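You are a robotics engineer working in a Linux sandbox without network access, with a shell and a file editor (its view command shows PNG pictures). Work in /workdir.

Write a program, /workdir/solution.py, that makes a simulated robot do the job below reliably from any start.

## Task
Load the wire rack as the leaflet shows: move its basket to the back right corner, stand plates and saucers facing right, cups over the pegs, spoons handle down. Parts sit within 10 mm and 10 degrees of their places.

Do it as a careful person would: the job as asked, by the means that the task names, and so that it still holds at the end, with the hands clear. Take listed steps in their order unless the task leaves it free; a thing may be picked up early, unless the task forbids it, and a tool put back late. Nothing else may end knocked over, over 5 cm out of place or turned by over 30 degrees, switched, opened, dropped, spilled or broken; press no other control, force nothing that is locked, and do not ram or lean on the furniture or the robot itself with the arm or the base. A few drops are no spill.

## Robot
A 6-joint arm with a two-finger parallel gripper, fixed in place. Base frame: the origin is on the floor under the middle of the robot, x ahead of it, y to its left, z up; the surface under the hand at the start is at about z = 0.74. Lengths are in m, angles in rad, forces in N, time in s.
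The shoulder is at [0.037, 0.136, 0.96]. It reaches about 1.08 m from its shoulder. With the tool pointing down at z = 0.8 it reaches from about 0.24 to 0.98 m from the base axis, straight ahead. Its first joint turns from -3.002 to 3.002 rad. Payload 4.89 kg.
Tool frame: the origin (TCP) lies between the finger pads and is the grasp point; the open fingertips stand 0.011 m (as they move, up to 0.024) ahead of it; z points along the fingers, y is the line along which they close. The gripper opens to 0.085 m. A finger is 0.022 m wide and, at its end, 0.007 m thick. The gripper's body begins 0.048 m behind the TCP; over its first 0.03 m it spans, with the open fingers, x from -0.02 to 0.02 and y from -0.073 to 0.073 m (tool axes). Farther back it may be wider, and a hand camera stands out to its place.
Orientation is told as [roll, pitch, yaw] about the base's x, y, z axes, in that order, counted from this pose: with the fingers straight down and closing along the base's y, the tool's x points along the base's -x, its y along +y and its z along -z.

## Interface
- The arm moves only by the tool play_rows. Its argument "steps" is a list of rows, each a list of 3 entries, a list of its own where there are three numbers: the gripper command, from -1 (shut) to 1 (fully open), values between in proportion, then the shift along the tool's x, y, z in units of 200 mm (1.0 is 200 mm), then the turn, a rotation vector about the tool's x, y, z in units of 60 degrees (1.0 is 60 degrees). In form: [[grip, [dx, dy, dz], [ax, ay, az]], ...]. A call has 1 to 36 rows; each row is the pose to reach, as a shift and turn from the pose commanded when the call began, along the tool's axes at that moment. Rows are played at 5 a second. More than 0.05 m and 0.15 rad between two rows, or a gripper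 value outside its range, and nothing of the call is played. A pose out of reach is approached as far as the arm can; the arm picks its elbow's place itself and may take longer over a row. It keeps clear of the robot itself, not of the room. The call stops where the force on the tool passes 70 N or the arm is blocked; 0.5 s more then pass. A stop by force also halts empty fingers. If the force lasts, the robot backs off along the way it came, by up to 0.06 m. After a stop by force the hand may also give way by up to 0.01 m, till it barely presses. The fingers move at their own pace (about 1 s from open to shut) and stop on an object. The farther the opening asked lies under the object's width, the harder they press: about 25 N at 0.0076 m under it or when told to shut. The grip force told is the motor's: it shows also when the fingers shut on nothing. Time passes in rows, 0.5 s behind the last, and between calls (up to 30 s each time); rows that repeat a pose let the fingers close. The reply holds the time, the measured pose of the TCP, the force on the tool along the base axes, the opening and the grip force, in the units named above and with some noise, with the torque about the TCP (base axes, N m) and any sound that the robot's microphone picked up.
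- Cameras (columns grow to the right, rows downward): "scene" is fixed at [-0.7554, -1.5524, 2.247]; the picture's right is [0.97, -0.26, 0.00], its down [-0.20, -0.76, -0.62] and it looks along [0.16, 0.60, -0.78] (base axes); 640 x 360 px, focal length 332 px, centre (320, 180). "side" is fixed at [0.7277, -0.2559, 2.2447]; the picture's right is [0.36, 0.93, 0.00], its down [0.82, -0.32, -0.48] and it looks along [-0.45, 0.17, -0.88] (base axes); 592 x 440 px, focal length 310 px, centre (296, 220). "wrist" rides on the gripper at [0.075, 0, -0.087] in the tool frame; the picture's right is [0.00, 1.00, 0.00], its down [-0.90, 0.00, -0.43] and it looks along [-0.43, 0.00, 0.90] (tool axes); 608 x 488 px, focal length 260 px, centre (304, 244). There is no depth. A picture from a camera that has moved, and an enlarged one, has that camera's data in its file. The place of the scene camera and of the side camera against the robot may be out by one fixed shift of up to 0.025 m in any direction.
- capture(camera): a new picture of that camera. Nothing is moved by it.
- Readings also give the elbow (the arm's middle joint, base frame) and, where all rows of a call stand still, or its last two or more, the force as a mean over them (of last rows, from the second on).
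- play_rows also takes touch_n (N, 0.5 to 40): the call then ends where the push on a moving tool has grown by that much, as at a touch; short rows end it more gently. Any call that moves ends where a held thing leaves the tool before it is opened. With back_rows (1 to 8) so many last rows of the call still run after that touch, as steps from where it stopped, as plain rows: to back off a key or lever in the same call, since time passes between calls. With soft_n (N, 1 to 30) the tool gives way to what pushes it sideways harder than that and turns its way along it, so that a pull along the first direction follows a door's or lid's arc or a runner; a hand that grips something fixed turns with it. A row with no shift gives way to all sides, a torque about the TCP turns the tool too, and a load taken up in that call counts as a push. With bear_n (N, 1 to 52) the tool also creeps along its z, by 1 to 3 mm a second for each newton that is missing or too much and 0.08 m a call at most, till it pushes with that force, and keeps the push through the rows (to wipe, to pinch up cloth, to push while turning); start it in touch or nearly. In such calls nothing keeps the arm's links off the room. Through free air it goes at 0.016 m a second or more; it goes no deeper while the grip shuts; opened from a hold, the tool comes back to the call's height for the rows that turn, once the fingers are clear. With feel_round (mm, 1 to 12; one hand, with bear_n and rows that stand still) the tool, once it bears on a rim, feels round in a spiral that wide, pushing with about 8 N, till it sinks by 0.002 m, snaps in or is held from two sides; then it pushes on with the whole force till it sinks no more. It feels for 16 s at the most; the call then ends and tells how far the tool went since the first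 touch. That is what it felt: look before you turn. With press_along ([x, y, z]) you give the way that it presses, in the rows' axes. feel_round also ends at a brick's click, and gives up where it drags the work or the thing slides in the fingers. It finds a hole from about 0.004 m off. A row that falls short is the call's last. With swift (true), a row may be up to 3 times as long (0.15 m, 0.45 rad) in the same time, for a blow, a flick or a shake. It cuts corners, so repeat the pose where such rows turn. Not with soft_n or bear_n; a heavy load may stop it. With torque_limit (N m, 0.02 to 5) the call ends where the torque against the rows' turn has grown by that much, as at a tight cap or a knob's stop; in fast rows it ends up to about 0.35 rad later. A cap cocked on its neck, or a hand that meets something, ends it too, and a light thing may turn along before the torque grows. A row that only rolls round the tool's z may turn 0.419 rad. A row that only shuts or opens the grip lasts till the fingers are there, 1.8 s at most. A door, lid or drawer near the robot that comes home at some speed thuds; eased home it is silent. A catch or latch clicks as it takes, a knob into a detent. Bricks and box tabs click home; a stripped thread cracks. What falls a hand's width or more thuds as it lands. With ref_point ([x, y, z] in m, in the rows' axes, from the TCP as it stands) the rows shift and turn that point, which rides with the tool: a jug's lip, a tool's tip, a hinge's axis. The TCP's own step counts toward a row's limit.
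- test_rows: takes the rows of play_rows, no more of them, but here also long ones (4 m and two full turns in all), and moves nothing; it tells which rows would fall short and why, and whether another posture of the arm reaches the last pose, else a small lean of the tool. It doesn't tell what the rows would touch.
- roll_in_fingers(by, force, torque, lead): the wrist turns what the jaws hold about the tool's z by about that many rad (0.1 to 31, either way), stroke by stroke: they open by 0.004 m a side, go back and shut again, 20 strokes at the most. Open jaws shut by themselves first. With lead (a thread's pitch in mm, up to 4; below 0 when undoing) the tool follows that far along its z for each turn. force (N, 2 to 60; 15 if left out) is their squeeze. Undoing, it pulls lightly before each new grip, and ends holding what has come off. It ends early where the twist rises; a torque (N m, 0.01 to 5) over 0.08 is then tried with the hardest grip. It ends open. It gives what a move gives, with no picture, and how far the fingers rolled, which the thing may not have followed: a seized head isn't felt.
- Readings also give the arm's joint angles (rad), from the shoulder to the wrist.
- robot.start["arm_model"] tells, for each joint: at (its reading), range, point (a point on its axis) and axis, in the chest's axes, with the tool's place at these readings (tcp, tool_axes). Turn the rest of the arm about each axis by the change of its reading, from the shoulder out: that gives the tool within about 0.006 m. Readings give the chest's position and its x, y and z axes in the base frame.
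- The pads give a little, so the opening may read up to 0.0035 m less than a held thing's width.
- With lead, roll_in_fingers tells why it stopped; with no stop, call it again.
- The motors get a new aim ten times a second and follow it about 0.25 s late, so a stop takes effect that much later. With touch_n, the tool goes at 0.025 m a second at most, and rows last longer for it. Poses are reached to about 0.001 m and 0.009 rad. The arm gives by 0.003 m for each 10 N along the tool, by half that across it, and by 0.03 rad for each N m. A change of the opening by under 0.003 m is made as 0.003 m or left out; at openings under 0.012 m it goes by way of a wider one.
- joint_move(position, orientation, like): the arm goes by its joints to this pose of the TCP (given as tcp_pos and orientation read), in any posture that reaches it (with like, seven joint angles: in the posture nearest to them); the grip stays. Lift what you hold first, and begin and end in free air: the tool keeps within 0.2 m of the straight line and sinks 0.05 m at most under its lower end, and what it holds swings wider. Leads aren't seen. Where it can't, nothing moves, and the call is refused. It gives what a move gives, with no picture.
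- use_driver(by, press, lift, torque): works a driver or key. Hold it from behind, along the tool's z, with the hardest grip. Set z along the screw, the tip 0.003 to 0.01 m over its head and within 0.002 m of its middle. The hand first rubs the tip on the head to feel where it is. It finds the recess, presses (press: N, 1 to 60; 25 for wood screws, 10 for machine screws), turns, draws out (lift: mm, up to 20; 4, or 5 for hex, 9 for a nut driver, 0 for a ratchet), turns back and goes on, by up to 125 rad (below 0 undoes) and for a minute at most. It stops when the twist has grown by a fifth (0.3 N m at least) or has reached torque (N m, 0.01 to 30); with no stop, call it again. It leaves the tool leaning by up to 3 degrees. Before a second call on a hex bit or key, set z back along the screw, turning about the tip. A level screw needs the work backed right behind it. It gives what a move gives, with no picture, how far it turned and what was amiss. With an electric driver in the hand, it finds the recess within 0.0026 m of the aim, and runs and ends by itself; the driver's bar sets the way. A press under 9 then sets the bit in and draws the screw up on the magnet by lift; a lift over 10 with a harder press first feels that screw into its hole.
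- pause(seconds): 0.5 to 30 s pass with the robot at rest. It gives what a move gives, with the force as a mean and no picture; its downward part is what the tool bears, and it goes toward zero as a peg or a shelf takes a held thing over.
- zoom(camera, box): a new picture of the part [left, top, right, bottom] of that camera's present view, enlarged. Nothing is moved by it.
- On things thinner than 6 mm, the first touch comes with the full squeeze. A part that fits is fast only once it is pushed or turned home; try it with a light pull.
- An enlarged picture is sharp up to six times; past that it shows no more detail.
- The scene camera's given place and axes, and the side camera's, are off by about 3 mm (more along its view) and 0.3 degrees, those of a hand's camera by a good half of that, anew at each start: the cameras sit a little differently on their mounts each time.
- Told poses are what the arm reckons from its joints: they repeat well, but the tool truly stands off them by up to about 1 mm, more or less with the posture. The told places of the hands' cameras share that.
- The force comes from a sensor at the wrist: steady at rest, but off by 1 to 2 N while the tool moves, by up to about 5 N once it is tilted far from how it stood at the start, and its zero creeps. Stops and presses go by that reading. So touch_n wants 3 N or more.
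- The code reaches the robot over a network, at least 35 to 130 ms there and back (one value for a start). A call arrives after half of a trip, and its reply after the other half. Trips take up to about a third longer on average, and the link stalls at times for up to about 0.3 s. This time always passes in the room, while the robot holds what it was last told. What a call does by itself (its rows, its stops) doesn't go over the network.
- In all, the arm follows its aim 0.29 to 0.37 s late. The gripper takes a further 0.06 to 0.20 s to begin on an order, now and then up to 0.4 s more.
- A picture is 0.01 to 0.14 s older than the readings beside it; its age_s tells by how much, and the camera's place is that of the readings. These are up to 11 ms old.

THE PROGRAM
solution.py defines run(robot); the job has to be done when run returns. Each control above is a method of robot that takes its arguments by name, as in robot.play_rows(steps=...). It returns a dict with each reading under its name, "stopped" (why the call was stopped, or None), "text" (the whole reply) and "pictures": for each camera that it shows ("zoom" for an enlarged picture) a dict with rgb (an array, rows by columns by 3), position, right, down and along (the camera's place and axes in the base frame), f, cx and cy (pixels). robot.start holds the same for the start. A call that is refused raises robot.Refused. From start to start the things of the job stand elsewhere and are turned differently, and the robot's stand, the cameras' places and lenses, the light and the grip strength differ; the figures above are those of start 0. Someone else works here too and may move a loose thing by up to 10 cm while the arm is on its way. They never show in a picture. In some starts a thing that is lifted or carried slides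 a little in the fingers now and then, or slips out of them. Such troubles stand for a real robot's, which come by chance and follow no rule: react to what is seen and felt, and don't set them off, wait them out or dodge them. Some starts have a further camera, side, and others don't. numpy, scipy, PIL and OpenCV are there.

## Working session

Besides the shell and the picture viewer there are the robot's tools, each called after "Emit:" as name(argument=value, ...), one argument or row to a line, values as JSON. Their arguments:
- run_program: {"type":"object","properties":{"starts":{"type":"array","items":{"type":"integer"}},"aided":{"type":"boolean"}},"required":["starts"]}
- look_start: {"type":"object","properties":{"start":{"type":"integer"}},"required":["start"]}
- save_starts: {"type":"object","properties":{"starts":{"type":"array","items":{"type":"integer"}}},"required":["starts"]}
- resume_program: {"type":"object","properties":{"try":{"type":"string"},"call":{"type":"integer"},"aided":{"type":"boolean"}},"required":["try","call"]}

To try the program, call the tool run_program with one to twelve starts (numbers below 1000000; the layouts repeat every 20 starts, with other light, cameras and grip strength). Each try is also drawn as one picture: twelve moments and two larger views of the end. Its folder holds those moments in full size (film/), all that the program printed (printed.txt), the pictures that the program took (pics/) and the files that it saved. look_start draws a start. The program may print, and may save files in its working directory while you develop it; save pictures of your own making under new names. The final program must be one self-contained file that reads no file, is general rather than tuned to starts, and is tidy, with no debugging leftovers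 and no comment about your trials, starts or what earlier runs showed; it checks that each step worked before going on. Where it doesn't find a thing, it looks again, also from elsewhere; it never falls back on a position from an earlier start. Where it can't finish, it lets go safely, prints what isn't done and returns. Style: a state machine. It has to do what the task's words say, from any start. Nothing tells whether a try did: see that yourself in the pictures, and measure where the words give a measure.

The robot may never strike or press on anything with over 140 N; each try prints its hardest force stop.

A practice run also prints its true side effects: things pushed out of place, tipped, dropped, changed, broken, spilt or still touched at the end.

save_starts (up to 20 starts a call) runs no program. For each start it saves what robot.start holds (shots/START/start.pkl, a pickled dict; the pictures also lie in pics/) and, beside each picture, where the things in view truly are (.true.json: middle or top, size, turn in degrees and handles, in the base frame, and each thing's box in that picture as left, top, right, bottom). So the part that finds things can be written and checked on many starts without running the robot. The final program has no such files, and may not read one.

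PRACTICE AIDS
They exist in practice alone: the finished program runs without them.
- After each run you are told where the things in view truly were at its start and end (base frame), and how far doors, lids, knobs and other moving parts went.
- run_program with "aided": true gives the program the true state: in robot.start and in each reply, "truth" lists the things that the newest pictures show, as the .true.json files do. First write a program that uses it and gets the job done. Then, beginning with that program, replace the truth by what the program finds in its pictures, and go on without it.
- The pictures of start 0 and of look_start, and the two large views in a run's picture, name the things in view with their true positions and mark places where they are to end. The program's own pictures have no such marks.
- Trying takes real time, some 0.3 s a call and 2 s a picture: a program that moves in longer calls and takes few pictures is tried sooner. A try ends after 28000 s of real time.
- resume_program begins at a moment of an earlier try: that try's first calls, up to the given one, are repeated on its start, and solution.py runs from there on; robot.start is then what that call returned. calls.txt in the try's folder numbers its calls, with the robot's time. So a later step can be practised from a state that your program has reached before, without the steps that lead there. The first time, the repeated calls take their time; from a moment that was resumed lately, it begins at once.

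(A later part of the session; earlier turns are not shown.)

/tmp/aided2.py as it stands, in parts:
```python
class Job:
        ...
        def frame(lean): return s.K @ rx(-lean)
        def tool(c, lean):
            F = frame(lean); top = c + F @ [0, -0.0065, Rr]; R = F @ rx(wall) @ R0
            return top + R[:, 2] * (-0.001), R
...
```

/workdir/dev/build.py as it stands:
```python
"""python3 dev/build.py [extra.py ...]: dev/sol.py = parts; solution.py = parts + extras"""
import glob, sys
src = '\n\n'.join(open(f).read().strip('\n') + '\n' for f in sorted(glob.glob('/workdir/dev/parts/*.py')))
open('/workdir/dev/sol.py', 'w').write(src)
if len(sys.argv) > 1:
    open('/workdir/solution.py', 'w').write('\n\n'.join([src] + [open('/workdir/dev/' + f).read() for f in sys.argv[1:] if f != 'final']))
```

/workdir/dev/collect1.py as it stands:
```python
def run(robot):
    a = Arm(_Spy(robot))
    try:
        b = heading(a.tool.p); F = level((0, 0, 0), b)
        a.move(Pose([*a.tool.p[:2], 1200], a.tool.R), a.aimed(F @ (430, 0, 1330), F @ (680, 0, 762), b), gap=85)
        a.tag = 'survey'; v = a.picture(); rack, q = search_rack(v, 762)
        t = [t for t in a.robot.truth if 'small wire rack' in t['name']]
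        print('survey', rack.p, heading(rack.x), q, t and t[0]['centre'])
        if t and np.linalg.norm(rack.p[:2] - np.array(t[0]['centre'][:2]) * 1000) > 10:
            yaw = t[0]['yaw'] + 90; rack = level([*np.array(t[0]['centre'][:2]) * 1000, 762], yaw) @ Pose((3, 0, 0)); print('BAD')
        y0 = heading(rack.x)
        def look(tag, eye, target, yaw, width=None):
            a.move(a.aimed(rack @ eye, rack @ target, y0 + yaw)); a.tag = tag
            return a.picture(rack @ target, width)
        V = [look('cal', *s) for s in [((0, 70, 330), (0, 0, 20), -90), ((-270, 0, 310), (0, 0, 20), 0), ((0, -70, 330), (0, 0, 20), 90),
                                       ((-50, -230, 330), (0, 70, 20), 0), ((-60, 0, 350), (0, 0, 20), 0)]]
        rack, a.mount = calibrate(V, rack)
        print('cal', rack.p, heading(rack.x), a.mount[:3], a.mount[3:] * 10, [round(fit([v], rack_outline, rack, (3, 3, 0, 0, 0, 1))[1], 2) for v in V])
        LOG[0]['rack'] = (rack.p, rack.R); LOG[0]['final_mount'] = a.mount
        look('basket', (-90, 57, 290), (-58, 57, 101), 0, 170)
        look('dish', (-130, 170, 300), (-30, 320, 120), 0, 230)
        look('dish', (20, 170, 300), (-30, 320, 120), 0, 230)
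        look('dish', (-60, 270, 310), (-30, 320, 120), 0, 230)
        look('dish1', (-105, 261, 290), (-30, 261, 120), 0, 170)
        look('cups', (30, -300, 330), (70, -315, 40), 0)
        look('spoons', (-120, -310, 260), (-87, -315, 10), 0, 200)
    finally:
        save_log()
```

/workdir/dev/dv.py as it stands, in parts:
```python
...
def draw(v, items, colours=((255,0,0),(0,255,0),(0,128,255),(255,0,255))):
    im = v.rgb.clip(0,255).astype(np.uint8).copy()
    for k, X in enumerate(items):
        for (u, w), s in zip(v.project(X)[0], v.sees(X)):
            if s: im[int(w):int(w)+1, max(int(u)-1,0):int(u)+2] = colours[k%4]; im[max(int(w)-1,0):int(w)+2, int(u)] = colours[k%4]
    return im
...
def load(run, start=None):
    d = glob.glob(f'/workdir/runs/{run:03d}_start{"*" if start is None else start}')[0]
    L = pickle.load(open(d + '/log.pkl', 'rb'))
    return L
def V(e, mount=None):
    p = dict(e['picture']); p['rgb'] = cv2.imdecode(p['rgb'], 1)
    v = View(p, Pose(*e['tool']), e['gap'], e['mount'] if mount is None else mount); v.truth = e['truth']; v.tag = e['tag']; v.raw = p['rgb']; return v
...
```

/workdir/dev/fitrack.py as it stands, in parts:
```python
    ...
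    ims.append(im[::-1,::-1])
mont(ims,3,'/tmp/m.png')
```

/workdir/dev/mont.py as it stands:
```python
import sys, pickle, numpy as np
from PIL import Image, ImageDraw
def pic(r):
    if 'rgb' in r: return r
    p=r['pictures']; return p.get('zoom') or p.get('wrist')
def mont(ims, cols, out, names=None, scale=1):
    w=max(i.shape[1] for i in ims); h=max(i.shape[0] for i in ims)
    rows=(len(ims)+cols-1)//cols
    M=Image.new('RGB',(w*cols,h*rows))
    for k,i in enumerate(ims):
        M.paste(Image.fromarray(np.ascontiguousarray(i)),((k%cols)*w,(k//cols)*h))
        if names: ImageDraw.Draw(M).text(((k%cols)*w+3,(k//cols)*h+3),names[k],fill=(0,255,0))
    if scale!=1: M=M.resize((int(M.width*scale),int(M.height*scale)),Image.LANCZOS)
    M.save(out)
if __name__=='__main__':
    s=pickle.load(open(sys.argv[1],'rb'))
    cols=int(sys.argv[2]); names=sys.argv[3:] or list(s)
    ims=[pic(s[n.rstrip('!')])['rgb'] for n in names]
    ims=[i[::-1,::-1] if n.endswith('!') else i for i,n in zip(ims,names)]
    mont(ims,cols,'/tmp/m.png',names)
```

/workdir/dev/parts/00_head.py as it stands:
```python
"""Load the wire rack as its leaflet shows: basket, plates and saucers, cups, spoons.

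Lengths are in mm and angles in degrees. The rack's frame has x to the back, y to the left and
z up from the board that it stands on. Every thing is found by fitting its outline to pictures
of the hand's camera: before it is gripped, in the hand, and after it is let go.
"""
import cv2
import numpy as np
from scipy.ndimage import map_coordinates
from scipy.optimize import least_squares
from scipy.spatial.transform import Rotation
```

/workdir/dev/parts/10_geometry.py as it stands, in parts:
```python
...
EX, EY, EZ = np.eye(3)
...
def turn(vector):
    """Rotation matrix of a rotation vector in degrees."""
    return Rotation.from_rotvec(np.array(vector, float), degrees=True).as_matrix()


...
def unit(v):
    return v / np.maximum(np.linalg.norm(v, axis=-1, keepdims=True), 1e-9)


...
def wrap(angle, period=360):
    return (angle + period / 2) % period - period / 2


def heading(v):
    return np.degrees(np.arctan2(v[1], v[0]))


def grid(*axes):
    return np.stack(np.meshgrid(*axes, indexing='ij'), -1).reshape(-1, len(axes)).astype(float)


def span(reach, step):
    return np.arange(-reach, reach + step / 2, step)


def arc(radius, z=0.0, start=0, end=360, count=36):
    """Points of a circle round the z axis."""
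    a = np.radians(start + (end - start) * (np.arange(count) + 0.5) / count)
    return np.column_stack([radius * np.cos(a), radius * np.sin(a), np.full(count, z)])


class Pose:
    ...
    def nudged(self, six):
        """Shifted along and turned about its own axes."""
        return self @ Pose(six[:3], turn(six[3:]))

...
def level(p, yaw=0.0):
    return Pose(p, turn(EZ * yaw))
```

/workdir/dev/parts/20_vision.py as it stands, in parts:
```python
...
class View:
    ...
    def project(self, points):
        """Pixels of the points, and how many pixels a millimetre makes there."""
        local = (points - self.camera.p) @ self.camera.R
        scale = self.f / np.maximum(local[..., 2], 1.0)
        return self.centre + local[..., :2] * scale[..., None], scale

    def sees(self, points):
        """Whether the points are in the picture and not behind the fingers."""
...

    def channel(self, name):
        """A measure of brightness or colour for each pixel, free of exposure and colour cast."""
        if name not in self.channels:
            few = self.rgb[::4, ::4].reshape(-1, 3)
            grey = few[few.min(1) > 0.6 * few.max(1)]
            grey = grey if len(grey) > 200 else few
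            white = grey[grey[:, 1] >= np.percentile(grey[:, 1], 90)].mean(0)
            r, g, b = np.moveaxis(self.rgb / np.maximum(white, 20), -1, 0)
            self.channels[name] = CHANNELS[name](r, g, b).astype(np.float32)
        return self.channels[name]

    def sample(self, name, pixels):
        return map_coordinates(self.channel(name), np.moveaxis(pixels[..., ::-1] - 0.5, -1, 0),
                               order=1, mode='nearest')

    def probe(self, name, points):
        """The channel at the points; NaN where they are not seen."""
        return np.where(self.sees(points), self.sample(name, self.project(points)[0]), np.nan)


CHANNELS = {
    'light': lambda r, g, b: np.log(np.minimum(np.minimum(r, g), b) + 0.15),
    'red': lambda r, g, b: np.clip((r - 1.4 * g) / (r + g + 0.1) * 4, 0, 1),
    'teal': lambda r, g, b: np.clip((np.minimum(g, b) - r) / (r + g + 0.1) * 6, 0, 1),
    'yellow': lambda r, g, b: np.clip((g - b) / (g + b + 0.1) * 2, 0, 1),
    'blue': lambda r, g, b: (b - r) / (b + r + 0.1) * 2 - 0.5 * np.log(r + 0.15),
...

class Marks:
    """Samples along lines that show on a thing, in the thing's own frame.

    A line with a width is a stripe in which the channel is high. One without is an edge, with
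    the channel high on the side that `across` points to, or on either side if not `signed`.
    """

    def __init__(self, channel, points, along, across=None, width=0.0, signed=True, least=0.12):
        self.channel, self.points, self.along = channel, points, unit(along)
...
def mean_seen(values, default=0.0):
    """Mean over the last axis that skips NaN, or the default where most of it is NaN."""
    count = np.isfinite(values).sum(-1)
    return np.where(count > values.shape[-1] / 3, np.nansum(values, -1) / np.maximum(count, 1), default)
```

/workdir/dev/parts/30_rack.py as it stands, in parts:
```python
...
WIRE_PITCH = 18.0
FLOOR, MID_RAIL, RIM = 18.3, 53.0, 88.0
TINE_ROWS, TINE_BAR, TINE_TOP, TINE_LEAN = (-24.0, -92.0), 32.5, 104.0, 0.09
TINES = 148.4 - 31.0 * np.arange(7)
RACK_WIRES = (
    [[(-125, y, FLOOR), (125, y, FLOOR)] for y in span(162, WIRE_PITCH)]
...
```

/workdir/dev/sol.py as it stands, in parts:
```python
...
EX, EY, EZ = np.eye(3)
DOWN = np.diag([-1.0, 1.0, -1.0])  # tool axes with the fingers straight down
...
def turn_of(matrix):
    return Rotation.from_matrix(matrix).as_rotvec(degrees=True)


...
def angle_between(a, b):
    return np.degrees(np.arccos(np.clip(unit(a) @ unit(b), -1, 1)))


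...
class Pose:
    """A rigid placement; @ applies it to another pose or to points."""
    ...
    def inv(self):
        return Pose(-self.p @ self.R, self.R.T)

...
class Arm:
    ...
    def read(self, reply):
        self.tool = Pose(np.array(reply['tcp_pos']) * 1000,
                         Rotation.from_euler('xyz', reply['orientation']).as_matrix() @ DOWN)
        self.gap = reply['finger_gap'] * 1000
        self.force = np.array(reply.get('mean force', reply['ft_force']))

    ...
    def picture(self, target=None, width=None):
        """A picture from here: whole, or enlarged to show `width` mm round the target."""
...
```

```bash
cd /workdir && cat > dev/parts/15_hand.py <<'E'
# ---------------------------------------------------------------- the hand's shape

def finger_reach(gap):
    """How far the fingertips stand ahead of the TCP at this opening."""
    return 24.3 - 13.3 * (gap / 85) ** 2.3


def hand_boxes(gap):
    """Lowest and highest corners of boxes round the hand's half on the tool's +y side."""
    pad, tip = gap / 2, finger_reach(gap)
    return np.array([
        [(-11, pad, tip - 8), (11, pad + 7, tip)],
        [(-11, pad, tip - 38), (11, pad + 13.5, tip - 8)],
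        [(-13, pad, tip - 46), (13, pad + 22, tip - 38)],
        [(-13, pad, tip - 62), (13, pad + 31, tip - 46)],
        [(-20, 0, -56), (20, min(pad + 45, 73), tip - 62)],
        [(-20, 0, -100), (20, 66 + gap / 12, -56)],
        [(-38, 0, -220), (38, 38, -100)],
        [(-55, 0, -124), (-30, 17, -87)],
        [(38, 0, -130), (98, 15, -86)]])


def hand_corners(gap):
    corners = np.concatenate([grid(*box.T) for box in hand_boxes(gap)])
    return np.concatenate([corners, corners * [1, -1, 1]])


def clearance(tool, gap, points):
    """The least distance from the hand to the points."""
    local = tool.inv @ points
    local = local[np.linalg.norm(local, axis=1) < 250]
    local[:, 1] = abs(local[:, 1])
    boxes = hand_boxes(gap)
    outside = np.maximum(boxes[:, 0] - local[:, None], local[:, None] - boxes[:, 1])
    return np.linalg.norm(np.maximum(outside, 0), axis=-1).min(initial=100)
E
python3 - <<'E'
s=open('/workdir/dev/parts/20_vision.py').read()
head=s[:s.index('class Marks:')]
head=head.replace("""    def channel(self, name):
        \"\"\"A measure of brightness or colour for each pixel, free of exposure and colour cast.\"\"\"
        if name not in self.channels:
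""","""    def channel(self, name, blur=0):
        \"\"\"A measure of brightness or colour for each pixel, free of exposure and colour cast.\"\"\"
        if blur and (name, blur) not in self.channels:
            self.channels[name, blur] = cv2.GaussianBlur(self.channel(name), (0, 0), blur)
        if (name, blur) not in self.channels:
""").replace("self.channels[name] = CHANNELS","self.channels[name, 0] = CHANNELS").replace("return self.channels[name]","return self.channels[name, blur]")
head=head.replace("""    def sample(self, name, pixels):
        return map_coordinates(self.channel(name), np""","""    def sample(self, name, pixels, blur=0):
        return map_coordinates(self.channel(name, blur), np""")
head=head[:head.index("    def probe(self")].rstrip()+"\n\n\n"+head[head.index("CHANNELS = {"):]
head=head.replace("    'red':","    'white': lambda r, g, b: np.clip(np.minimum(np.minimum(r, g), b) * 2.5, 0, 1),\n    'red':")
tail='''def mean_seen(values, seen):
    """Mean of the seen values along the last axis, drawn toward 0 where few are seen."""
    return (values * seen).sum(-1) / np.maximum(seen.sum(-1), seen.shape[-1] / 2)


class Patch:
    """Points on a thing at which a channel is high, or low if the weight is negative."""

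    def __init__(self, channel, points, weight=1.0):
        self.channel, self.points, self.weight = channel, points, weight

    def score(self, view, pose, shifts, step):
        points = pose @ self.points + shifts[:, None]
        return self.weight * mean_seen(view.sample(self.channel, view.project(points)[0]), view.sees(points))


class Marks:
    """Samples along lines that show on a thing, in the thing's own frame.

    A line with a width is a stripe in which the channel is high. One without is an edge, with
    the channel high on the side that `across` points to, or on either side if not `signed`.
    """

    def __init__(self, channel, points, along, across=None, width=0.0, signed=True, least=0.12):
        self.channel, self.points, self.along = channel, points, unit(along)
        self.across = np.cross(EZ, self.along) if across is None else unit(across)
        self.width, self.signed, self.least = width, signed, least

    @classmethod
    def straight(cls, channel, segments, spacing, **kind):
        points, along = zip(*(stroke(a, b, spacing) for a, b in segments))
        return cls(channel, np.concatenate(points), np.concatenate(along), **kind)

    def shown(self, view, pose, points):
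        """The samples' pixels, their lines' normals in the picture and the scale there."""
        pixels, scale = view.project(points)
        normal = unit(view.project(points + self.along @ pose.R.T)[0] - pixels)[..., ::-1] * [1, -1]
        if self.signed and not self.width:
            side = view.project(points + self.across @ pose.R.T)[0] - pixels
            normal *= np.where((side * normal).sum(-1, keepdims=True) < 0, -1, 1)
        return pixels, normal, scale[..., None]

    def strength(self, view, pixels, normal, scale, blur=0):
        """How strongly the line shows at these pixels."""
        def at(offset):
            return view.sample(self.channel, pixels + normal * offset, blur)

        reach = 1.5 + blur
        if not self.width:
            step = at(reach) - at(-reach)
            return step if self.signed else abs(step)
        inner = np.maximum(self.width / 2 * scale - 1.2 - blur, 0)
        rise, fall = at(-inner) - at(-inner - 2 * reach), at(inner) - at(inner + 2 * reach)
        return 0.75 * np.minimum(rise, fall) + 0.25 * np.maximum(rise, fall) * (rise * fall > 0)

    def score(self, view, pose, shifts, step):
        points = pose @ self.points + shifts[:, None]
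        blur = round(min(step * view.project(pose.p + shifts.mean(0))[1] / 3, 5))
        strength = self.strength(view, *self.shown(view, pose, points), blur)
        return mean_seen(np.tanh(np.maximum(strength, 0) / (1.5 * self.least)), view.sees(points))

    def match(self, view, pose, reach):
        """The number of seen samples; those with a line near them; its pixel, normal and scale."""
        points, offsets = pose @ self.points, np.linspace(-reach, reach, 41)
        pixels, normal, scale = self.shown(view, pose, points)
        trials = pixels[:, None] + normal[:, None] * (offsets * scale)[..., None]
        strength = self.strength(view, trials, normal[:, None], scale[:, None])
        middle = strength[:, 1:-1]
        peaks = middle * (middle >= strength[:, :-2]) * (middle >= strength[:, 2:]) * (middle > self.least)
        best = np.argmax(peaks * (1 - 0.5 * (offsets[1:-1] / reach) ** 2), 1) + 1
        seen = view.sees(points)
        found = seen & (peaks.max(1, initial=0) > 0)
        return seen.sum(), self.points[found], trials[found, best[found]], normal[found], scale[found, 0]


def misfit(view, pose, matches):
    """How far, in mm, matched samples lie from their lines in the picture."""
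    _, points, target, normal, scale = matches
    return ((view.project(pose @ points)[0] - target) * normal).sum(1) / scale


def search(views, looks, poses, shifts, step, count=1, apart=20):
    """The best few of all shifts of all poses, as (score, pose), no two with shifts near each other.

    `looks(eye)` gives the thing's marks and patches as seen from a point in its frame.
    """
    scores = np.array([sum(item.score(view, pose, shifts, step) for view in views
                           for item in looks((pose + shifts.mean(0)).inv @ view.camera.p))
                       for pose in poses]) / len(views)
    top, found = scores.max(0), []
    while len(found) < count and np.isfinite(top.max()):
        best = top.argmax()
        found.append((top[best], poses[scores[:, best].argmax()] + shifts[best]))
        top[np.linalg.norm(shifts - shifts[best], axis=1) < apart] = -np.inf
    return found


def fit(views, outline, pose, slack, reaches=(4, 2.5, 1.5)):
    """Fit a thing's pose to the views; return it with the share of its outline that agrees.

    `outline(eye)` gives the thing's marks as seen from a point in its frame; `slack` tells how
    freely it may shift along and turn about its axes (0 holds one fixed).
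    """
    slack = np.array(slack, float)
    six, free = np.zeros(6), slack > 0

    def matches(reach):
        now = pose.nudged(six)
        return [(view, marks.match(view, now, reach))
                for view in views for marks in outline(now.inv @ view.camera.p)]

    def residuals(values):
        six[free] = values
        now = pose.nudged(six)
        return np.concatenate([misfit(view, now, m) for view, m in found] + [values / slack[free]])

    for reach in reaches:
        found = matches(reach)
        six[free] = least_squares(residuals, six[free], loss='cauchy', f_scale=reach / 4, max_nfev=15).x
    found, pose = matches(1.5), pose.nudged(six)
    agreeing = sum((abs(misfit(view, pose, m)) < 0.8).sum() for view, m in found)
    return pose, agreeing / max(sum(m[0] for _, m in found), 20)
'''
open('/workdir/dev/parts/20_vision.py','w').write(head+tail)
g=open('/workdir/dev/parts/10_geometry.py').read()
g=g.replace('''def arc(radius''','''def stroke(a, b, spacing):
    """Evenly spread points between a and b, and the line's direction at each."""
    a, b = np.array(a, float), np.array(b, float)
    count = max(2, int(np.linalg.norm(b - a) / spacing))
    return a + (b - a) * (np.arange(count)[:, None] + 0.5) / count, np.tile(b - a, (count, 1))


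def arc(radius''')
open('/workdir/dev/parts/10_geometry.py','w').write(g)
r=open('/workdir/dev/parts/30_rack.py').read()
r=r[:r.index('RACK_WIRES = (')]+'''FLOOR_WIRES = [[(-125, y, FLOOR), (125, y, FLOOR)] for y in span(162, WIRE_PITCH)]
FRAME_WIRES = (
    [[(x, -165, 15), (x, 165, 15)] for x in (-128, -45, 45, 128)]
    + [[(x, -175, z), (x, 175, z)] for x in (-140, 140) for z in (MID_RAIL, RIM)]
    + [[(-135, y, z), (135, y, z)] for y in (-180, 180) for z in (MID_RAIL, RIM)]
    + [[(x, -50, TINE_BAR), (x, 155, TINE_BAR)] for x in TINE_ROWS]
    + [[(x, y, TINE_BAR), (x, y + TINE_LEAN * (TINE_TOP - TINE_BAR), TINE_TOP)]
       for x in TINE_ROWS for y in TINES])
FLOOR_MARKS = Marks.straight('light', FLOOR_WIRES, 20, width=3.6, least=0.2)
FRAME_MARKS = Marks.straight('light', FRAME_WIRES, 16, width=4.0, least=0.2)
RACK_HANDLE = Patch('teal', grid([-144], span(40, 10), [RIM + 3]), 0.3)
RACK_HULL = np.concatenate([stroke(a, b, 4)[0] + EZ * 2 for a, b in FRAME_WIRES]
                           + [stroke(a, b, 8)[0] for a, b in FLOOR_WIRES]
                           + [grid(span(130, 6), [-187, 187], [4, 14, 24])])


def rack_outline(eye):
    return [FLOOR_MARKS, FRAME_MARKS]


def search_rack(view, board_z):
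    """Rough pose of the rack: from the even pitch of its floor wires, then from all its wires."""
    cell, count = 3.0, 384
    middle = view.camera.p[:2] - view.tool.x[:2] * 150
    axis = (np.arange(count) - count / 2) * cell
    ground = grid(middle[0] + axis, middle[1] + axis, [board_z + FLOOR])
    flat = view.sample('light', view.project(ground)[0]).reshape(count, count)
    flat = np.clip(flat - cv2.GaussianBlur(flat, (0, 0), 3), -0.15, 0.15) * view.sees(ground).reshape(count, count)
    best = (0, 0, 0)
    for yaw in range(0, 180, 2):
        phase = (ground @ turn(EZ * yaw)[:, 1]).reshape(count, count) * 2 * np.pi / WIRE_PITCH
        waves = [cv2.blur(flat * wave(phase), (40, 40)) for wave in (np.cos, np.sin)]
        power = cv2.blur(np.hypot(*waves), (60, 60))
        best = max(best, (power.max(), yaw, power.argmax()))
    spot = ground[best[2]] - EZ * FLOOR
    pose = level(spot, heading(spot) + wrap(best[1] - heading(spot), 180))
    for shifts, yaws in ((grid(span(72, 4), span(108, 4), [0]), span(1, 2)),
                         (grid(span(6, 2), span(6, 2), span(8, 4)), span(2, 0.5))):
        pose = search([view], lambda eye: [FLOOR_MARKS, FRAME_MARKS, RACK_HANDLE],
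                      [pose @ level((0, 0, 0), yaw) for yaw in yaws], shifts @ pose.R.T, 2)[0][1]
    return fit([view], rack_outline, pose, (10, 10, 5, 0, 0, 3))


def calibrate(views, rack):
    """Fit the rack and the camera's true seat on the hand together, from differing views."""
    def apply(values):
        for view in views:
            view.camera = view.told.nudged(values[:6])
        return rack @ level(values[6:9], values[9])

    def residuals(values):
        pose = apply(values)
        return np.concatenate([misfit(view, pose, m) for view, m in found] + [values[:3] / 2, values[3:6] / 0.2])

    values = np.zeros(10)
    for reach in (8, 7, 6, 5, 4, 3, 2, 1.5):
        pose = apply(values)
        found = [(view, marks.match(view, pose, reach)) for view in views for marks in (FLOOR_MARKS, FRAME_MARKS)]
        values = least_squares(residuals, values, loss='cauchy', f_scale=reach / 4, max_nfev=15).x
    return apply(values), values[:6]
'''
open('/workdir/dev/parts/30_rack.py','w').write(r)
E
cat > /tmp/a.py <<'E'
exec(open('/workdir/dev/dv.py').read())
for st in (0,2,6,8,10,15):
    L=load(14,st); v=views(L,'survey')[0]; t0=time.time(); p,q=search_rack(v,762); print(st,p.p,round(heading(p.x),1),round(q,2),round(time.time()-t0,1),end=' ')
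    vs=views(L,'cal')
    if len(vs)>3:
        t0=time.time(); r,m=calibrate(vs,p); print(r.p,round(heading(r.x),2),m[:3],m[3:]*10,round(time.time()-t0,1),round(fit(vs,lambda e:[FRAME_MARKS],r,(1,1,0,0,0,1))[1],2),round(fit(vs,lambda e:[FRAME_MARKS],r+EY*18,(1,1,0,0,0,1))[1],2))
    else: print()
E
python3 /tmp/a.py
```

```text
0 [587.6 182.2 761. ] 0.3 0.55 2.7 [587.5 184.5 761.5] -0.1 [ 3.2 -0.1 -0.1] [-1.2 -2.1  3. ] 0.4 0.36 0.22
2 [688.6  54.1 758.6] -0.1 0.44 1.9 [688.   52.7 761.9] 0.02 [-2.5  0.5 -1.8] [-1.7  1.7  0.3] 0.3 0.22 0.26
6 [323.5 441.2 759.9] 44.9 0.57 1.8 
8 [588.3 138.1 757.2] 0.1 0.45 1.9 [587.7 136.  762. ] 0.13 [-0.6 -0.5 -4. ] [-0.1 -1.  -2.1] 0.3 0.34 0.19
10 [610.  181.2 762.5] -0.0 0.37 1.8 [608.6 183.9 763.1] -0.38 [ 3.   0.4 -1. ] [-0.3 -1.6  2.6] 0.4 0.14 0.05
15 [738.1 149.9 762.4] 0.1 0.34 1.8 [737.4 151.8 761.7] 0.12 [0.7 2.4 2.9] [ 1.8 -0.4 -0.8] 0.3 0.22 0.25
```

```bash
cd /workdir && python3 - <<'E'
r=open('/workdir/dev/parts/30_rack.py').read()
r=r.replace("RACK_HANDLE = Patch('teal', grid([-144], span(40, 10), [RIM + 3]), 0.3)","""RACK_HANDLE = [Patch('teal', grid([-143], span(45, 10), [RIM]), 0.4),
               Patch('teal', grid([-143], [-66, -58, 58, 66], [RIM]), -0.4)]""")
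r=r.replace("""def search_rack""","""def rack_looks(eye):
    return [FLOOR_MARKS, FRAME_MARKS, FRAME_MARKS, *RACK_HANDLE]


def search_rack""")
a=r.index("    for shifts, yaws in ((grid"); b=r.index("def calibrate")
r=r[:a]+'''    pose = fit([view], lambda eye: [FLOOR_MARKS], pose, (0, 10, 5, 0, 0, 3), (9, 6, 4, 2))[0]
    return fit([view], rack_outline, recount_wires([view], pose, 6), (10, 10, 5, 0, 0, 3))


def recount_wires(views, rack, most):
    """Slide a pose that fits the floor wires along them, and across them by whole wires, to fit the rest."""
    shifts = grid(span(15 * most, 2), span(most, 1) * WIRE_PITCH, [0]) @ rack.R.T
    return search(views, rack_looks, [rack], shifts, 2)[0][1]


'''+r[b:]
r=r.replace("""    for reach in (8, 7, 6, 5, 4, 3, 2, 1.5):
        pose = apply(values)
""","""    for stage, reach in enumerate((8, 7, 6, 4, 3, 4, 3, 2, 1.5)):
        if stage == 5:
            values[6:9] = rack.inv @ recount_wires(views, apply(values), 3).p
        pose = apply(values)
""")
open('/workdir/dev/parts/30_rack.py','w').write(r)
E
cat >> /tmp/a.py <<'E'
    if len(vs)>3:
        for d in ((22,0,0),(0,18,0),(-30,-36,0)):
            r2,m2=calibrate(vs,p+np.array(d)); print('   ',r2.p-r.p,end='')
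        print()
E
python3 /tmp/a.py
```

```text
0 [587.6 182.2 761. ] 0.3 0.54 0.9 [587.5 184.5 761.5] -0.1 [ 3.2 -0.1 -0.1] [-1.2 -2.1  3. ] 0.9 0.36 0.22
    [-0.  0.  0.]    [-0. -0.  0.]    [ 0.  0. -0.]
2 [688.4  36.  758.7] -0.1 0.42 1.0 [688.   34.7 761.9] -0.11 [-2.3  0.6 -1.5] [-1.4  1.2  1.4] 0.9 0.36 0.22
    [0. 0. 0.]    [ 0.  0. -0.]    [0. 0. 0.]
6 [323.5 441.2 759.9] 44.9 0.57 1.0 
8 [588.3 138.1 757.2] 0.1 0.45 1.0 [587.7 136.  762. ] 0.13 [-0.6 -0.5 -4. ] [-0.2 -1.  -2. ] 1.0 0.34 0.19
    [-0. -0. -0.]    [0. 0. 0.]    [-0.  0.  0.]
10 [590.  181.3 762.5] -0.0 0.46 0.9 [588.3 183.9 762.7] -0.12 [ 3.2  0.8 -0.4] [ 0.8 -0.9 -0.4] 0.9 0.38 0.26
    [-0.  0.  0.]    [0. 0. 0.]    [0. 0. 0.]
15 [738.1 132.  762.5] 0.1 0.38 0.9 [737.4 133.9 761.7] -0.01 [1.  2.7 3.1] [ 2.3 -1.   0.1] 0.9 0.36 0.22
    [-0.  0.  0.]    [-0.  0. -0.]    [-0.  0. -0.]
```

```bash
cd /workdir && cat > dev/parts/40_parts.py <<'E'
# ---------------------------------------------------------------- the parts

def toward(eye):
    """Rotation about z that points the x axis at the eye."""
    return turn(EZ * heading(eye))


def circle_marks(channel, points, **kind):
    """Marks on a circle round the z axis, with the channel high outside."""
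    return Marks(channel, points, np.cross(EZ, points), points * [1, 1, 0], **kind)


class Basket:
    """The origin is in the middle of the lid, y runs along the row of holes."""
    name, width, sure = 'basket', (9, 15), 0.45
    height, holes = 81.0, (66.0, 28.0, -28.0, -66.0)
    grasp = Pose((0, 0, 33), DOWN)
    standing, held = (8, 8, 2, 0, 0, 6), (4, 2, 8, 2, 8, 3)

    def __init__(self):
        def sides(x, y, inset):
            corners = [(-x, -y), (-x, y), (x, y), (x, -y), (-x, -y)]
            return [np.array([(*a, 0), (*b, 0)]) + np.outer([1, -1], unit(np.append(np.subtract(b, a), 0))) * inset
                    for a, b in zip(corners, corners[1:])]

        self.marks = [
            Marks.straight('light', [side + EY * y for y in self.holes for side in sides(8.9, 8.9, 2)], 3.4),
            Marks.straight('light', sides(26.2, 85, 3), 12, signed=False)]
        self.patches = [Patch('white', grid([-18, 18], [-75, -47, -20, 20, 47, 75], [0])),
                        Patch('white', grid([-3, 3], self.holes, [0]), -1),
                        Patch('teal', grid(span(18, 9), [0], [41]))]
        self.hull = np.concatenate([grid(span(26, 4), span(85, 5), [0]),
                                    grid([-26, 26], span(85, 5), range(-80, 0, 8)),
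                                    grid(span(26, 4), [-85, 85], range(-80, 0, 8)),
                                    grid(span(26, 4), [-6, 6], [33, 43]),
                                    grid([-26, -17, 17, 26], [-6, 6], range(3, 33, 5))])

    def outline(self, eye):
        return self.marks

    def looks(self, eye):
        return self.patches

    def error(self, pose, goal):
        return (np.linalg.norm(pose.p - goal.p),
                max(abs(wrap(heading((goal.inv @ pose).x), 180)), angle_between(pose.z, goal.z)))


class Dish:
    """The origin is in the middle, z points out of the face and y is up when it stands."""
    width, sure = (2.5, 6.5), 0.3
    standing, held = (5, 5, 5, 8, 5, 0), (5, 8, 2, 5, 3, 0)

    def __init__(self, name, radius, wall, ring, ring_channel, rim_channel):
        self.name, self.radius, self.wall = name, radius, np.radians(wall)
        self.ring_channel, self.rim_channel = ring_channel, rim_channel
        self.ring, self.rim = arc(ring, 5.6, count=60), arc(radius - 1.3, 5.8, count=60)
        self.grasp = Pose((0, radius, 6.5), turn(EX * (wall - 90)) @ DOWN) @ Pose((0, 0, -1))
        self.hull = np.concatenate([arc(radius * share, z, count=100)
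                                    for share, z in ((1, 7), (1, 4), (0.88, 1), (0.76, -3), (0.64, -7.5))])

    def ring_marks(self, eye, ring):
        face = EZ * np.cos(self.wall) - unit(ring * [1, 1, 0]) * np.sin(self.wall)
        return circle_marks(self.ring_channel, ring[(unit(eye - ring) * face).sum(1) > 0.2], width=1.8)

    def outline(self, eye):
        along = np.cross(EZ, self.rim)
        out = unit(np.cross(along, eye - self.rim))
        out *= np.sign((out * self.rim * [1, 1, 0]).sum(1))[:, None]
        return [self.ring_marks(eye, self.ring),
                Marks(self.rim_channel, self.rim + 1.7 * out, along, signed=False, least=0.1)]

    def looks(self, eye):
        return [circle_marks(self.ring_channel, self.ring[1:30:2], width=1.8)]

    def error(self, pose, goal):
        return np.linalg.norm(pose.p - goal.p), angle_between(pose.z, goal.z)


def on_edge(p, lean):
    """A dish that faces along -y, its top leaning toward +y."""
    return Pose(p, turn(EX * (90 - lean)))


def top_up(pose):
    """The same dish with its y axis pointing as far up as it can."""
    across = unit(np.cross(EZ, pose.z))
    return Pose(pose.p, np.column_stack([across, np.cross(pose.z, across), pose.z]))


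class Cup:
    """The origin is in the middle of the mouth, z points to the base."""
    name, width, sure = 'cup', (47, 57), 0.5
    height, grasp = 60.0, Pose((0, 0, 44), DOWN)
    standing, seated, held = (8, 8, 1.5, 0, 0, 0), (8, 8, 5, 8, 8, 0), (4, 2, 8, 3, 8, 0)
    hull = np.concatenate([arc(r, z) for r, z in ((28, 0), (27.5, 15), (26.5, 30), (25, 42), (23.5, 52),
                                                  (20, 60), (13, 60), (6, 60))])

    def outline(self, eye):
        R = toward(eye)
        mouth = arc(28.2, 1, -75, 75, 20) @ R.T
        return [circle_marks('red', arc(20.0, 59.0, -105, 105, 24) @ R.T, least=0.2),
                Marks('red', mouth, np.cross(EZ, mouth), -mouth * [1, 1, 0], least=0.2),
                circle_marks('light', arc(20.0, 59.5, 110, 250, 10) @ R.T, signed=False)]

    def looks(self, eye):
        base = arc(14, 60, count=8)
        return [Patch('red', arc(25, 15, count=12)), Patch('white', base, 0.7), Patch('red', base, -0.7)]

    def error(self, pose, goal):
        return np.linalg.norm(pose @ (0, 0, 30) - goal @ (0, 0, 30)), angle_between(pose.z, goal.z)


class Spoon:
    """The origin is halfway along the spoon, x points to the bowl and z out of its hollow."""
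    name, width, sure = 'spoon', (5, 9), 0.45
    tip, bowl = np.array([-66.5, 0, 0]), np.array([46.0, 0, 1.5])
    standing, upright = (6, 6, 3, 0, 2, 5), (2, 5, 5, 20, 8, 8)

    def __init__(self):
        along = np.array([-62, -54, -46, -38, -30, -22, -14, -6, 2, 8, 12, 16, 20, 23.0])
        half = np.interp(along, [-62, -44, -28, -12, 0, 14, 24], [5.2, 4.9, 4.3, 3.5, 3.1, 2.8, 3.3])
        self.stem = np.concatenate([np.column_stack([along, side * half, 0 * along]) for side in (1, -1)])
        circle = arc(1, 0, -160, 160, 36)
        self.edge, self.edge_along = self.bowl + circle * [20.5, 13.5, 0], np.cross(EZ, circle) * [20.5, 13.5, 0]
        self.end = arc(5, 0, 120, 240, 5) - EX * 61.5
        self.hull = np.concatenate([self.stem, self.edge, self.end, self.bowl + circle * [12, 8, 0] - EZ * 5])
        self.bowl_patches = [Patch('white', arc(7, count=6)), Patch('white', arc(25, count=12), -1)]
        middle = grid([-60, -48, -36, -24, -12, 0, 12, 34, 46, 58], [0], [0])
        flanks = np.concatenate([grid([-56, -36, -16, 4, 18], [-10, 10], [0]), grid([46], [-18, 18], [0]),
                                 grid([71], [-4, 4], [0])])
        self.patches = [Patch('white', middle), Patch('white', flanks, -1)]

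    def edges(self, stem, **kind):
        return [Marks('light', self.edge, self.edge_along, self.bowl - self.edge, **kind),
                Marks('light', stem, np.tile(EX, (len(stem), 1)), -stem * EY, **kind)]

    def outline(self, eye):
        return self.edges(self.stem, signed=False, least=0.15) + [
            Marks('light', self.end, np.cross(EZ, self.end + EX * 61.5), signed=False)]

    def top_outline(self, eye):
        """What shows above the basket's lid."""
        return self.edges(self.stem[self.stem[:, 0] > 10], signed=False, least=0.04)

    def looks(self, eye):
        return self.patches

    def error(self, pose, goal):
        return np.linalg.norm(pose.p - goal.p), np.linalg.norm(turn_of(goal.R.T @ pose.R))


BASKET, CUP, SPOON = Basket(), Cup(), Spoon()
PLATE, SAUCER = Dish('plate', 75, 21, 69.5, 'blue', 'light'), Dish('saucer', 65, 25, 59.3, 'pale', 'yellow')
SPOON_UP = np.column_stack([EZ, -EY, EX])  # bowl up, hollow to the back
SEAT = 20.0  # height at which things stand on the rack's floor
BASKET_FLOOR = 77.0  # below the lid
E
cat > /tmp/a.py <<'E'
exec(open('/workdir/dev/dv.py').read())
ims=[]
for st in (0,2,8,15):
    L=load(14,st); rack=Pose(*L[0]['rack']); m=L[0]['final_mount']
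    G=lambda t:[V(e,m) for e in L if e['tag']==t]
    t0=time.time(); v=G('cal')[-1]
    f=search([v],BASKET.looks,[rack@level((0,0,101),a) for a in range(-90,90,6)],grid(span(140,4),span(200,4),[0])@rack.R.T,4,2,60)
    p,q=fit(G('basket'),BASKET.outline,f[0][1],BASKET.standing,(7,4,2.5,1.5)); l=rack.inv@p
    print(st,'basket',[round(s,2) for s,_ in f],l.p,round(heading(l.x),1),round(q,2),round(time.time()-t0,1))
    t0=time.time(); v=G('cups')
    f=search(v,CUP.looks,[rack@Pose((0,-330,0))],grid(span(200,3),span(170,3),[0])@rack.R.T,3,5,45)
    R=[fit(v,CUP.outline,p,CUP.standing,(7,4,2.5,1.5)) for s,p in f]
    print('  cups',[(round(float(s),2),(rack.inv@p).p.round(1).tolist(),round(float(q),2)) for (s,_),(p,q) in zip(f,R)],round(time.time()-t0,1))
    if st in(0,8): ims.append(draw(v[0],[p@mk.points for p,q in R[:4] for mk in CUP.outline(p.inv@v[0].camera.p)])[:300])
    t0=time.time(); v=G('spoons')
    f=search(v,lambda e:SPOON.bowl_patches,[rack@Pose((0,-330,14))],grid(span(200,4),span(170,4),[0])@rack.R.T,4,120,3)
    spots=np.array([p.p for s,p in f])
    f=search(v,SPOON.looks,[level((0,0,0),a)@Pose(-SPOON.bowl) for a in range(0,360,3)],spots,3,5,25)
    R=[fit(v,SPOON.outline,p,SPOON.standing,(6,4,2.5,1.5)) for s,p in f]
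    print('  spoons',[(round(float(s),2),(rack.inv@p).p.round(1).tolist(),round(heading((rack.inv@p).x)),round(float(q),2)) for (s,_),(p,q) in zip(f,R)],round(time.time()-t0,1))
    v=G('dish')[:2]
    for D in (PLATE,SAUCER):
        t0=time.time()
        f=search(v,D.looks,[rack@on_edge((-30,320,D.radius+7.5),a) for a in (9,16,23)],grid(span(100,5),span(130,2),[0])@rack.R.T,2,5,20)
        R=[fit(v,D.outline,p,D.standing) for s,p in f]
        print('  ',D.name,[(round(float(s),2),(rack.inv@p).p.round().astype(int).tolist(),round(np.degrees(np.arcsin(p.z[2]))),round(float(q),2)) for (s,_),(p,q) in zip(f,R)],round(time.time()-t0,1))
mont(ims,2,'/tmp/m.png')
E
python3 /tmp/a.py
```

```text
0 basket [np.float64(1.95), np.float64(1.35)] [-58.1  57.3 101.4] 0.1 0.9 1.0
  cups [(1.59, [30.4, -264.7, 0.1], 0.81), (1.36, [118.3, -264.0, -0.1], 0.76), (1.35, [30.1, -362.5, 9.4], 0.83), (1.35, [118.6, -363.7, -0.0], 0.41), (0.92, [141.4, -330.2, 0.0], 0.06)] 0.2
  spoons [(0.71, [-87.4, -236.4, 12.6], -1, 1.0), (0.7, [-87.1, -289.5, 12.6], 0, 0.99), (0.68, [-159.0, -261.9, 12.5], 88, 0.31), (0.66, [-87.3, -342.7, 12.3], 0, 1.0), (0.57, [-163.6, -353.8, 12.3], -93, 0.13)] 0.2
   plate [(1.0, [-30, 399, 83], 15, 0.58), (0.99, [-30, 261, 83], 15, 0.64), (0.84, [-30, 295, 83], 16, 0.57), (0.35, [-32, 209, 81], 21, 0.32), (0.28, [-41, 346, 81], 16, 0.16)] 0.3
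   saucer [(0.89, [-30, 223, 73], 16, 0.81), (0.86, [-30, 362, 71], 16, 0.36), (0.35, [-29, 335, 72], 15, 0.16), (0.26, [-75, 189, 70], 15, 0.22), (0.25, [-107, 188, 74], 8, 0.35)] 0.3
2 basket [np.float64(1.92), np.float64(1.29)] [-58.3  57.2 101.8] 0.1 0.89 0.9
  cups [(1.46, [31.1, -264.6, 0.6], 0.93), (1.34, [119.6, -264.0, -0.2], 0.61), (1.33, [30.7, -363.4, 6.6], 0.63), (1.31, [119.4, -363.9, 0.1], 0.43), (0.89, [152.3, -334.7, -0.0], 0.02)] 0.2
  spoons [(0.63, [-88.4, -238.0, 18.8], 0, 0.96), (0.61, [-88.2, -289.8, 18.5], 0, 0.96), (0.61, [-158.8, -261.7, 12.4], 88, 0.34), (0.57, [-86.9, -342.5, 12.5], 0, 1.0), (0.53, [-138.5, -299.1, 13.1], -92, 0.3)] 0.2
   plate [(1.0, [-30, 399, 83], 16, 0.54), (0.89, [-30, 261, 83], 16, 0.64), (0.89, [-30, 296, 83], 15, 0.54), (0.34, [-48, 222, 79], 9, 0.39), (0.29, [-35, 344, 80], 9, 0.17)] 0.3
   saucer [(0.87, [-31, 363, 71], 15, 0.35), (0.81, [-30, 223, 72], 16, 0.77), (0.32, [-31, 340, 73], 7, 0.15), (0.27, [-82, 189, 74], 16, 0.18), (0.23, [-26, 427, 73], 21, 0.12)] 0.3
8 basket [np.float64(1.94), np.float64(1.48)] [-57.8  57.6 101.7] 0.0 0.91 0.9
  cups [(1.37, [30.0, -265.7, 6.9], 0.85), (1.33, [117.4, -264.9, 0.0], 0.65), (1.33, [117.3, -364.0, 0.3], 0.57), (1.32, [30.0, -362.4, 11.3], 0.7), (0.89, [148.1, -333.7, 0.0], 0.06)] 0.2
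  spoons [(0.73, [-88.3, -236.2, 12.8], -2, 1.0), (0.72, [-89.3, -289.8, 19.0], 0, 0.94), (0.7, [-156.7, -225.8, 12.4], -106, 0.21), (0.69, [-88.1, -342.4, 12.8], 1, 1.0), (0.67, [-159.5, -258.0, 12.5], 88, 0.29)] 0.3
   plate [(1.0, [-29, 397, 83], 17, 0.53), (0.96, [-29, 261, 83], 16, 0.64), (0.8, [-29, 295, 83], 16, 0.59), (0.38, [-47, 222, 78], 11, 0.35), (0.29, [-29, 331, 80], 23, 0.17)] 0.3
   saucer [(0.83, [-29, 363, 71], 15, 0.33), (0.65, [-30, 223, 73], 16, 0.66), (0.37, [-32, 336, 78], 7, 0.17), (0.28, [-68, 189, 78], 8, 0.25), (0.28, [-25, 435, 75], 6, 0.15)] 0.3
15 basket [np.float64(1.94), np.float64(1.26)] [-57.8  57.6 101.4] 0.0 0.95 0.9
  cups [(1.41, [30.5, -264.4, 0.3], 0.91), (1.33, [118.6, -263.9, -0.0], 0.65), (1.29, [30.4, -362.4, 9.2], 0.7), (1.29, [118.6, -364.0, 0.0], 0.37), (0.87, [141.7, -330.7, -0.0], 0.04)] 0.2
  spoons [(0.65, [-159.0, -270.0, 12.6], 88, 0.38), (0.64, [-87.9, -236.0, 12.8], -1, 1.0), (0.62, [-87.6, -289.2, 12.8], 0, 0.99), (0.6, [-87.7, -342.3, 12.7], 1, 1.0), (0.53, [-159.1, -370.8, 12.2], -88, 0.39)] 0.2
   plate [(1.0, [-30, 400, 83], 15, 0.51), (0.94, [-30, 261, 83], 16, 0.63), (0.93, [-30, 296, 83], 16, 0.53), (0.38, [-39, 226, 70], 10, 0.38), (0.31, [-41, 347, 85], 8, 0.15)] 0.3
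   saucer [(0.87, [-30, 362, 71], 16, 0.34), (0.85, [-30, 223, 73], 16, 0.75), (0.4, [-31, 340, 73], 8, 0.17), (0.25, [-106, 189, 73], 7, 0.37), (0.24, [-64, 190, 74], 8, 0.23)] 0.3
```

```bash
cd /workdir && python3 - <<'E'
s=open('/workdir/dev/parts/20_vision.py').read()
a=s.index('def fit(views'); 
s=s[:a]+'''def solve(residuals, values, slack, outlier):
    """Least squares that discounts residuals beyond `outlier` and draws each value toward 0."""
    for _ in range(4):
        errors = residuals(values)
        slopes = np.column_stack([(residuals(values + step) - errors) / 0.01 for step in np.eye(len(values)) * 0.01])
        weighted = slopes.T / (1 + (errors / outlier) ** 2)
        values = values - np.linalg.solve(weighted @ slopes + np.diag(4 / slack ** 2),
                                          weighted @ errors + 4 * values / slack ** 2)
    return values


def fit(views, outline, pose, slack, reaches=(4, 2.5, 1.5)):
    """Fit a thing's pose to the views; return it with the share of its outline that agrees.

    `outline(eye)` gives the thing's marks as seen from a point in its frame; `slack` tells how
    freely it may shift along and turn about its axes.
    """
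    def matches(now, reach):
        return [(view, marks.match(view, now, reach))
                for view in views for marks in outline(now.inv @ view.camera.p)]

    def residuals(six):
        now = pose.nudged(six)
        return np.concatenate([misfit(view, now, m) for view, m in found])

    six = np.zeros(6)
    for reach in reaches:
        found = matches(pose.nudged(six), reach)
        six = solve(residuals, six, np.maximum(slack, 1e-3), reach / 4)
    found = matches(pose.nudged(six), 1.5)
    return pose.nudged(six), (abs(residuals(six)) < 0.8).sum() / max(sum(m[0] for _, m in found), 20)
'''
open('/workdir/dev/parts/20_vision.py','w').write(s)
r=open('/workdir/dev/parts/30_rack.py').read()
r=r.replace(" + [values[:3] / 2, values[3:6] / 0.2])",")").replace("least_squares(residuals, values, loss='cauchy', f_scale=reach / 4, max_nfev=15).x","solve(residuals, values, np.array([4, 4, 4, 0.4, 0.4, 0.4, 100, 100, 20, 5]), reach / 4)")
open('/workdir/dev/parts/30_rack.py','w').write(r)
h=open('/workdir/dev/parts/00_head.py').read().replace("from scipy.optimize import least_squares\n","")
open('/workdir/dev/parts/00_head.py','w').write(h)
p=open('/workdir/dev/parts/40_parts.py').read()
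p=p.replace("Patch('white', arc(25, count=12), -1)]","Patch('white', arc(25, count=12), -2)]")
a=p.index("        middle = grid([-60"); b=p.index("    def edges(")
p=p[:a]+"""        self.patches = [Marks.straight('light', [[(-64, 0, 0), (20, 0, 0)]], 8, width=8, least=0.3),
                        Patch('white', grid([32, 46, 60], [0], [0]), 0.5)]

"""+p[b:]
open('/workdir/dev/parts/40_parts.py','w').write(p)
E
echo "from scipy.optimize import least_squares" >> dev/dv.py
cat > /tmp/b.py <<'E'
exec(open('/workdir/dev/dv.py').read())
for st in (0,2,8,15):
    L=load(14,st); rack=Pose(*L[0]['rack']); m=L[0]['final_mount']
    G=lambda t:[V(e,m) for e in L if e['tag']==t]
    vs=G('cups')+G('cal')[3:4]
    out=[[],[],[]]
    for c in ((30,-265),(118,-265),(30,-365)):
        p=rack@Pose((*c,0))
        for v in vs:
            for k,mk in enumerate(CUP.outline(p.inv@v.camera.p)):
                mm=mk.match(v,p,3); 
                if len(mm[1])>4: out[k].append(round(float(np.median(-misfit(v,p,mm))),1))
    print(st,out)
    v=G('spoons'); t0=time.time()
    f=search(v,lambda e:SPOON.bowl_patches,[rack@Pose((0,-330,14))],grid(span(200,4),span(170,4),[0])@rack.R.T,4,160,3)
    spots=np.array([p.p for s,p in f])
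    f=search(v,SPOON.looks,[level((0,0,0),a)@Pose(-SPOON.bowl) for a in range(0,360,3)],spots,3,6,25)
    R=[fit(v,SPOON.outline,p,(6,6,0,0,0,5),(6,4,2.5,1.5)) for s,p in f]
    print('  spoons',[(round(float(s),2),(rack.inv@p).p.round(1).tolist(),round(heading((rack.inv@p).x)),round(float(q),2)) for (s,_),(p,q) in zip(f,R)],round(time.time()-t0,1))
    if st==8:
        v=vs[0]; im=draw(v,[rack@Pose((*c,0))@mk.points for c in ((30,-265),(118,-265),(30,-365)) for mk in CUP.outline((rack@Pose((*c,0))).inv@v.camera.p)])
        mont([cv2.resize(im[110:290,200:420],None,fx=4,fy=4,interpolation=cv2.INTER_CUBIC)],1,'/tmp/m.png')
E
python3 /tmp/b.py
```

```text
0 [[-0.6, 0.0, -0.4, 0.0, 0.2, 0.0], [-0.2, 0.7, 0.8, 0.0, -1.6, -1.1], [-0.4, 0.1, 0.2, -0.6, 0.6]]
  spoons [(1.41, [-86.6, -395.8, 12.5], 0, 0.99), (1.4, [-86.6, -236.3, 12.5], 0, 0.97), (1.36, [-86.5, -342.7, 12.5], 0, 0.99), (1.2, [-86.6, -289.5, 12.5], 0, 1.0), (0.92, [-78.6, -236.7, 12.5], 178, 0.25), (0.73, [-153.6, -396.6, 12.5], -179, 0.3)] 0.3
2 [[-0.7, 0.0, -0.7, 0.0, 0.0, 0.0], [-0.4, 0.0, 1.6, 0.9, -1.7, -1.5], [-0.5, 0.3, -0.7, -0.7, 0.5]]
  spoons [(1.41, [-86.0, -236.1, 12.5], 0, 0.93), (1.4, [-86.3, -395.7, 12.5], 0, 1.0), (1.33, [-86.2, -342.5, 12.5], 0, 1.0), (1.19, [-86.1, -289.3, 12.5], 0, 1.0), (0.7, [-153.2, -272.3, 12.5], 106, 0.15), (0.7, [-153.2, -394.4, 12.5], 178, 0.37)] 0.2
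8 [[0.1, 0.7, 0.6, 0.1, 0.7, 0.3], [-1.1, 0.0, -0.1, 0.0, -1.2, -1.1], [-0.6, -0.4, 0.5, -1.3, 0.0]]
  spoons [(1.43, [-86.8, -395.7, 12.5], 0, 0.8), (1.39, [-87.0, -236.1, 12.5], 0, 0.93), (1.37, [-86.7, -342.5, 12.5], 0, 0.93), (1.22, [-86.7, -289.2, 12.5], 0, 0.86), (1.0, [-85.9, -236.0, 12.5], 179, 0.29), (0.94, [-122.6, -235.2, 12.5], 178, 0.26)] 0.2
15 [[-0.5, 0.3, -0.4, -0.1, 0.4, 0.1], [0.1, 1.2, 1.5, 1.0, -1.9, -1.2], [-0.5, 0.1, -0.3, -0.7, 0.4]]
  spoons [(1.42, [-86.6, -235.9, 12.5], 0, 0.94), (1.39, [-86.8, -395.6, 12.5], 0, 1.0), (1.32, [-86.6, -342.4, 12.5], 0, 0.99), (1.12, [-86.7, -289.2, 12.5], 0, 1.0), (0.76, [-154.5, -235.5, 12.5], 180, 0.32), (0.73, [-154.1, -395.9, 12.5], 180, 0.28)] 0.2
```

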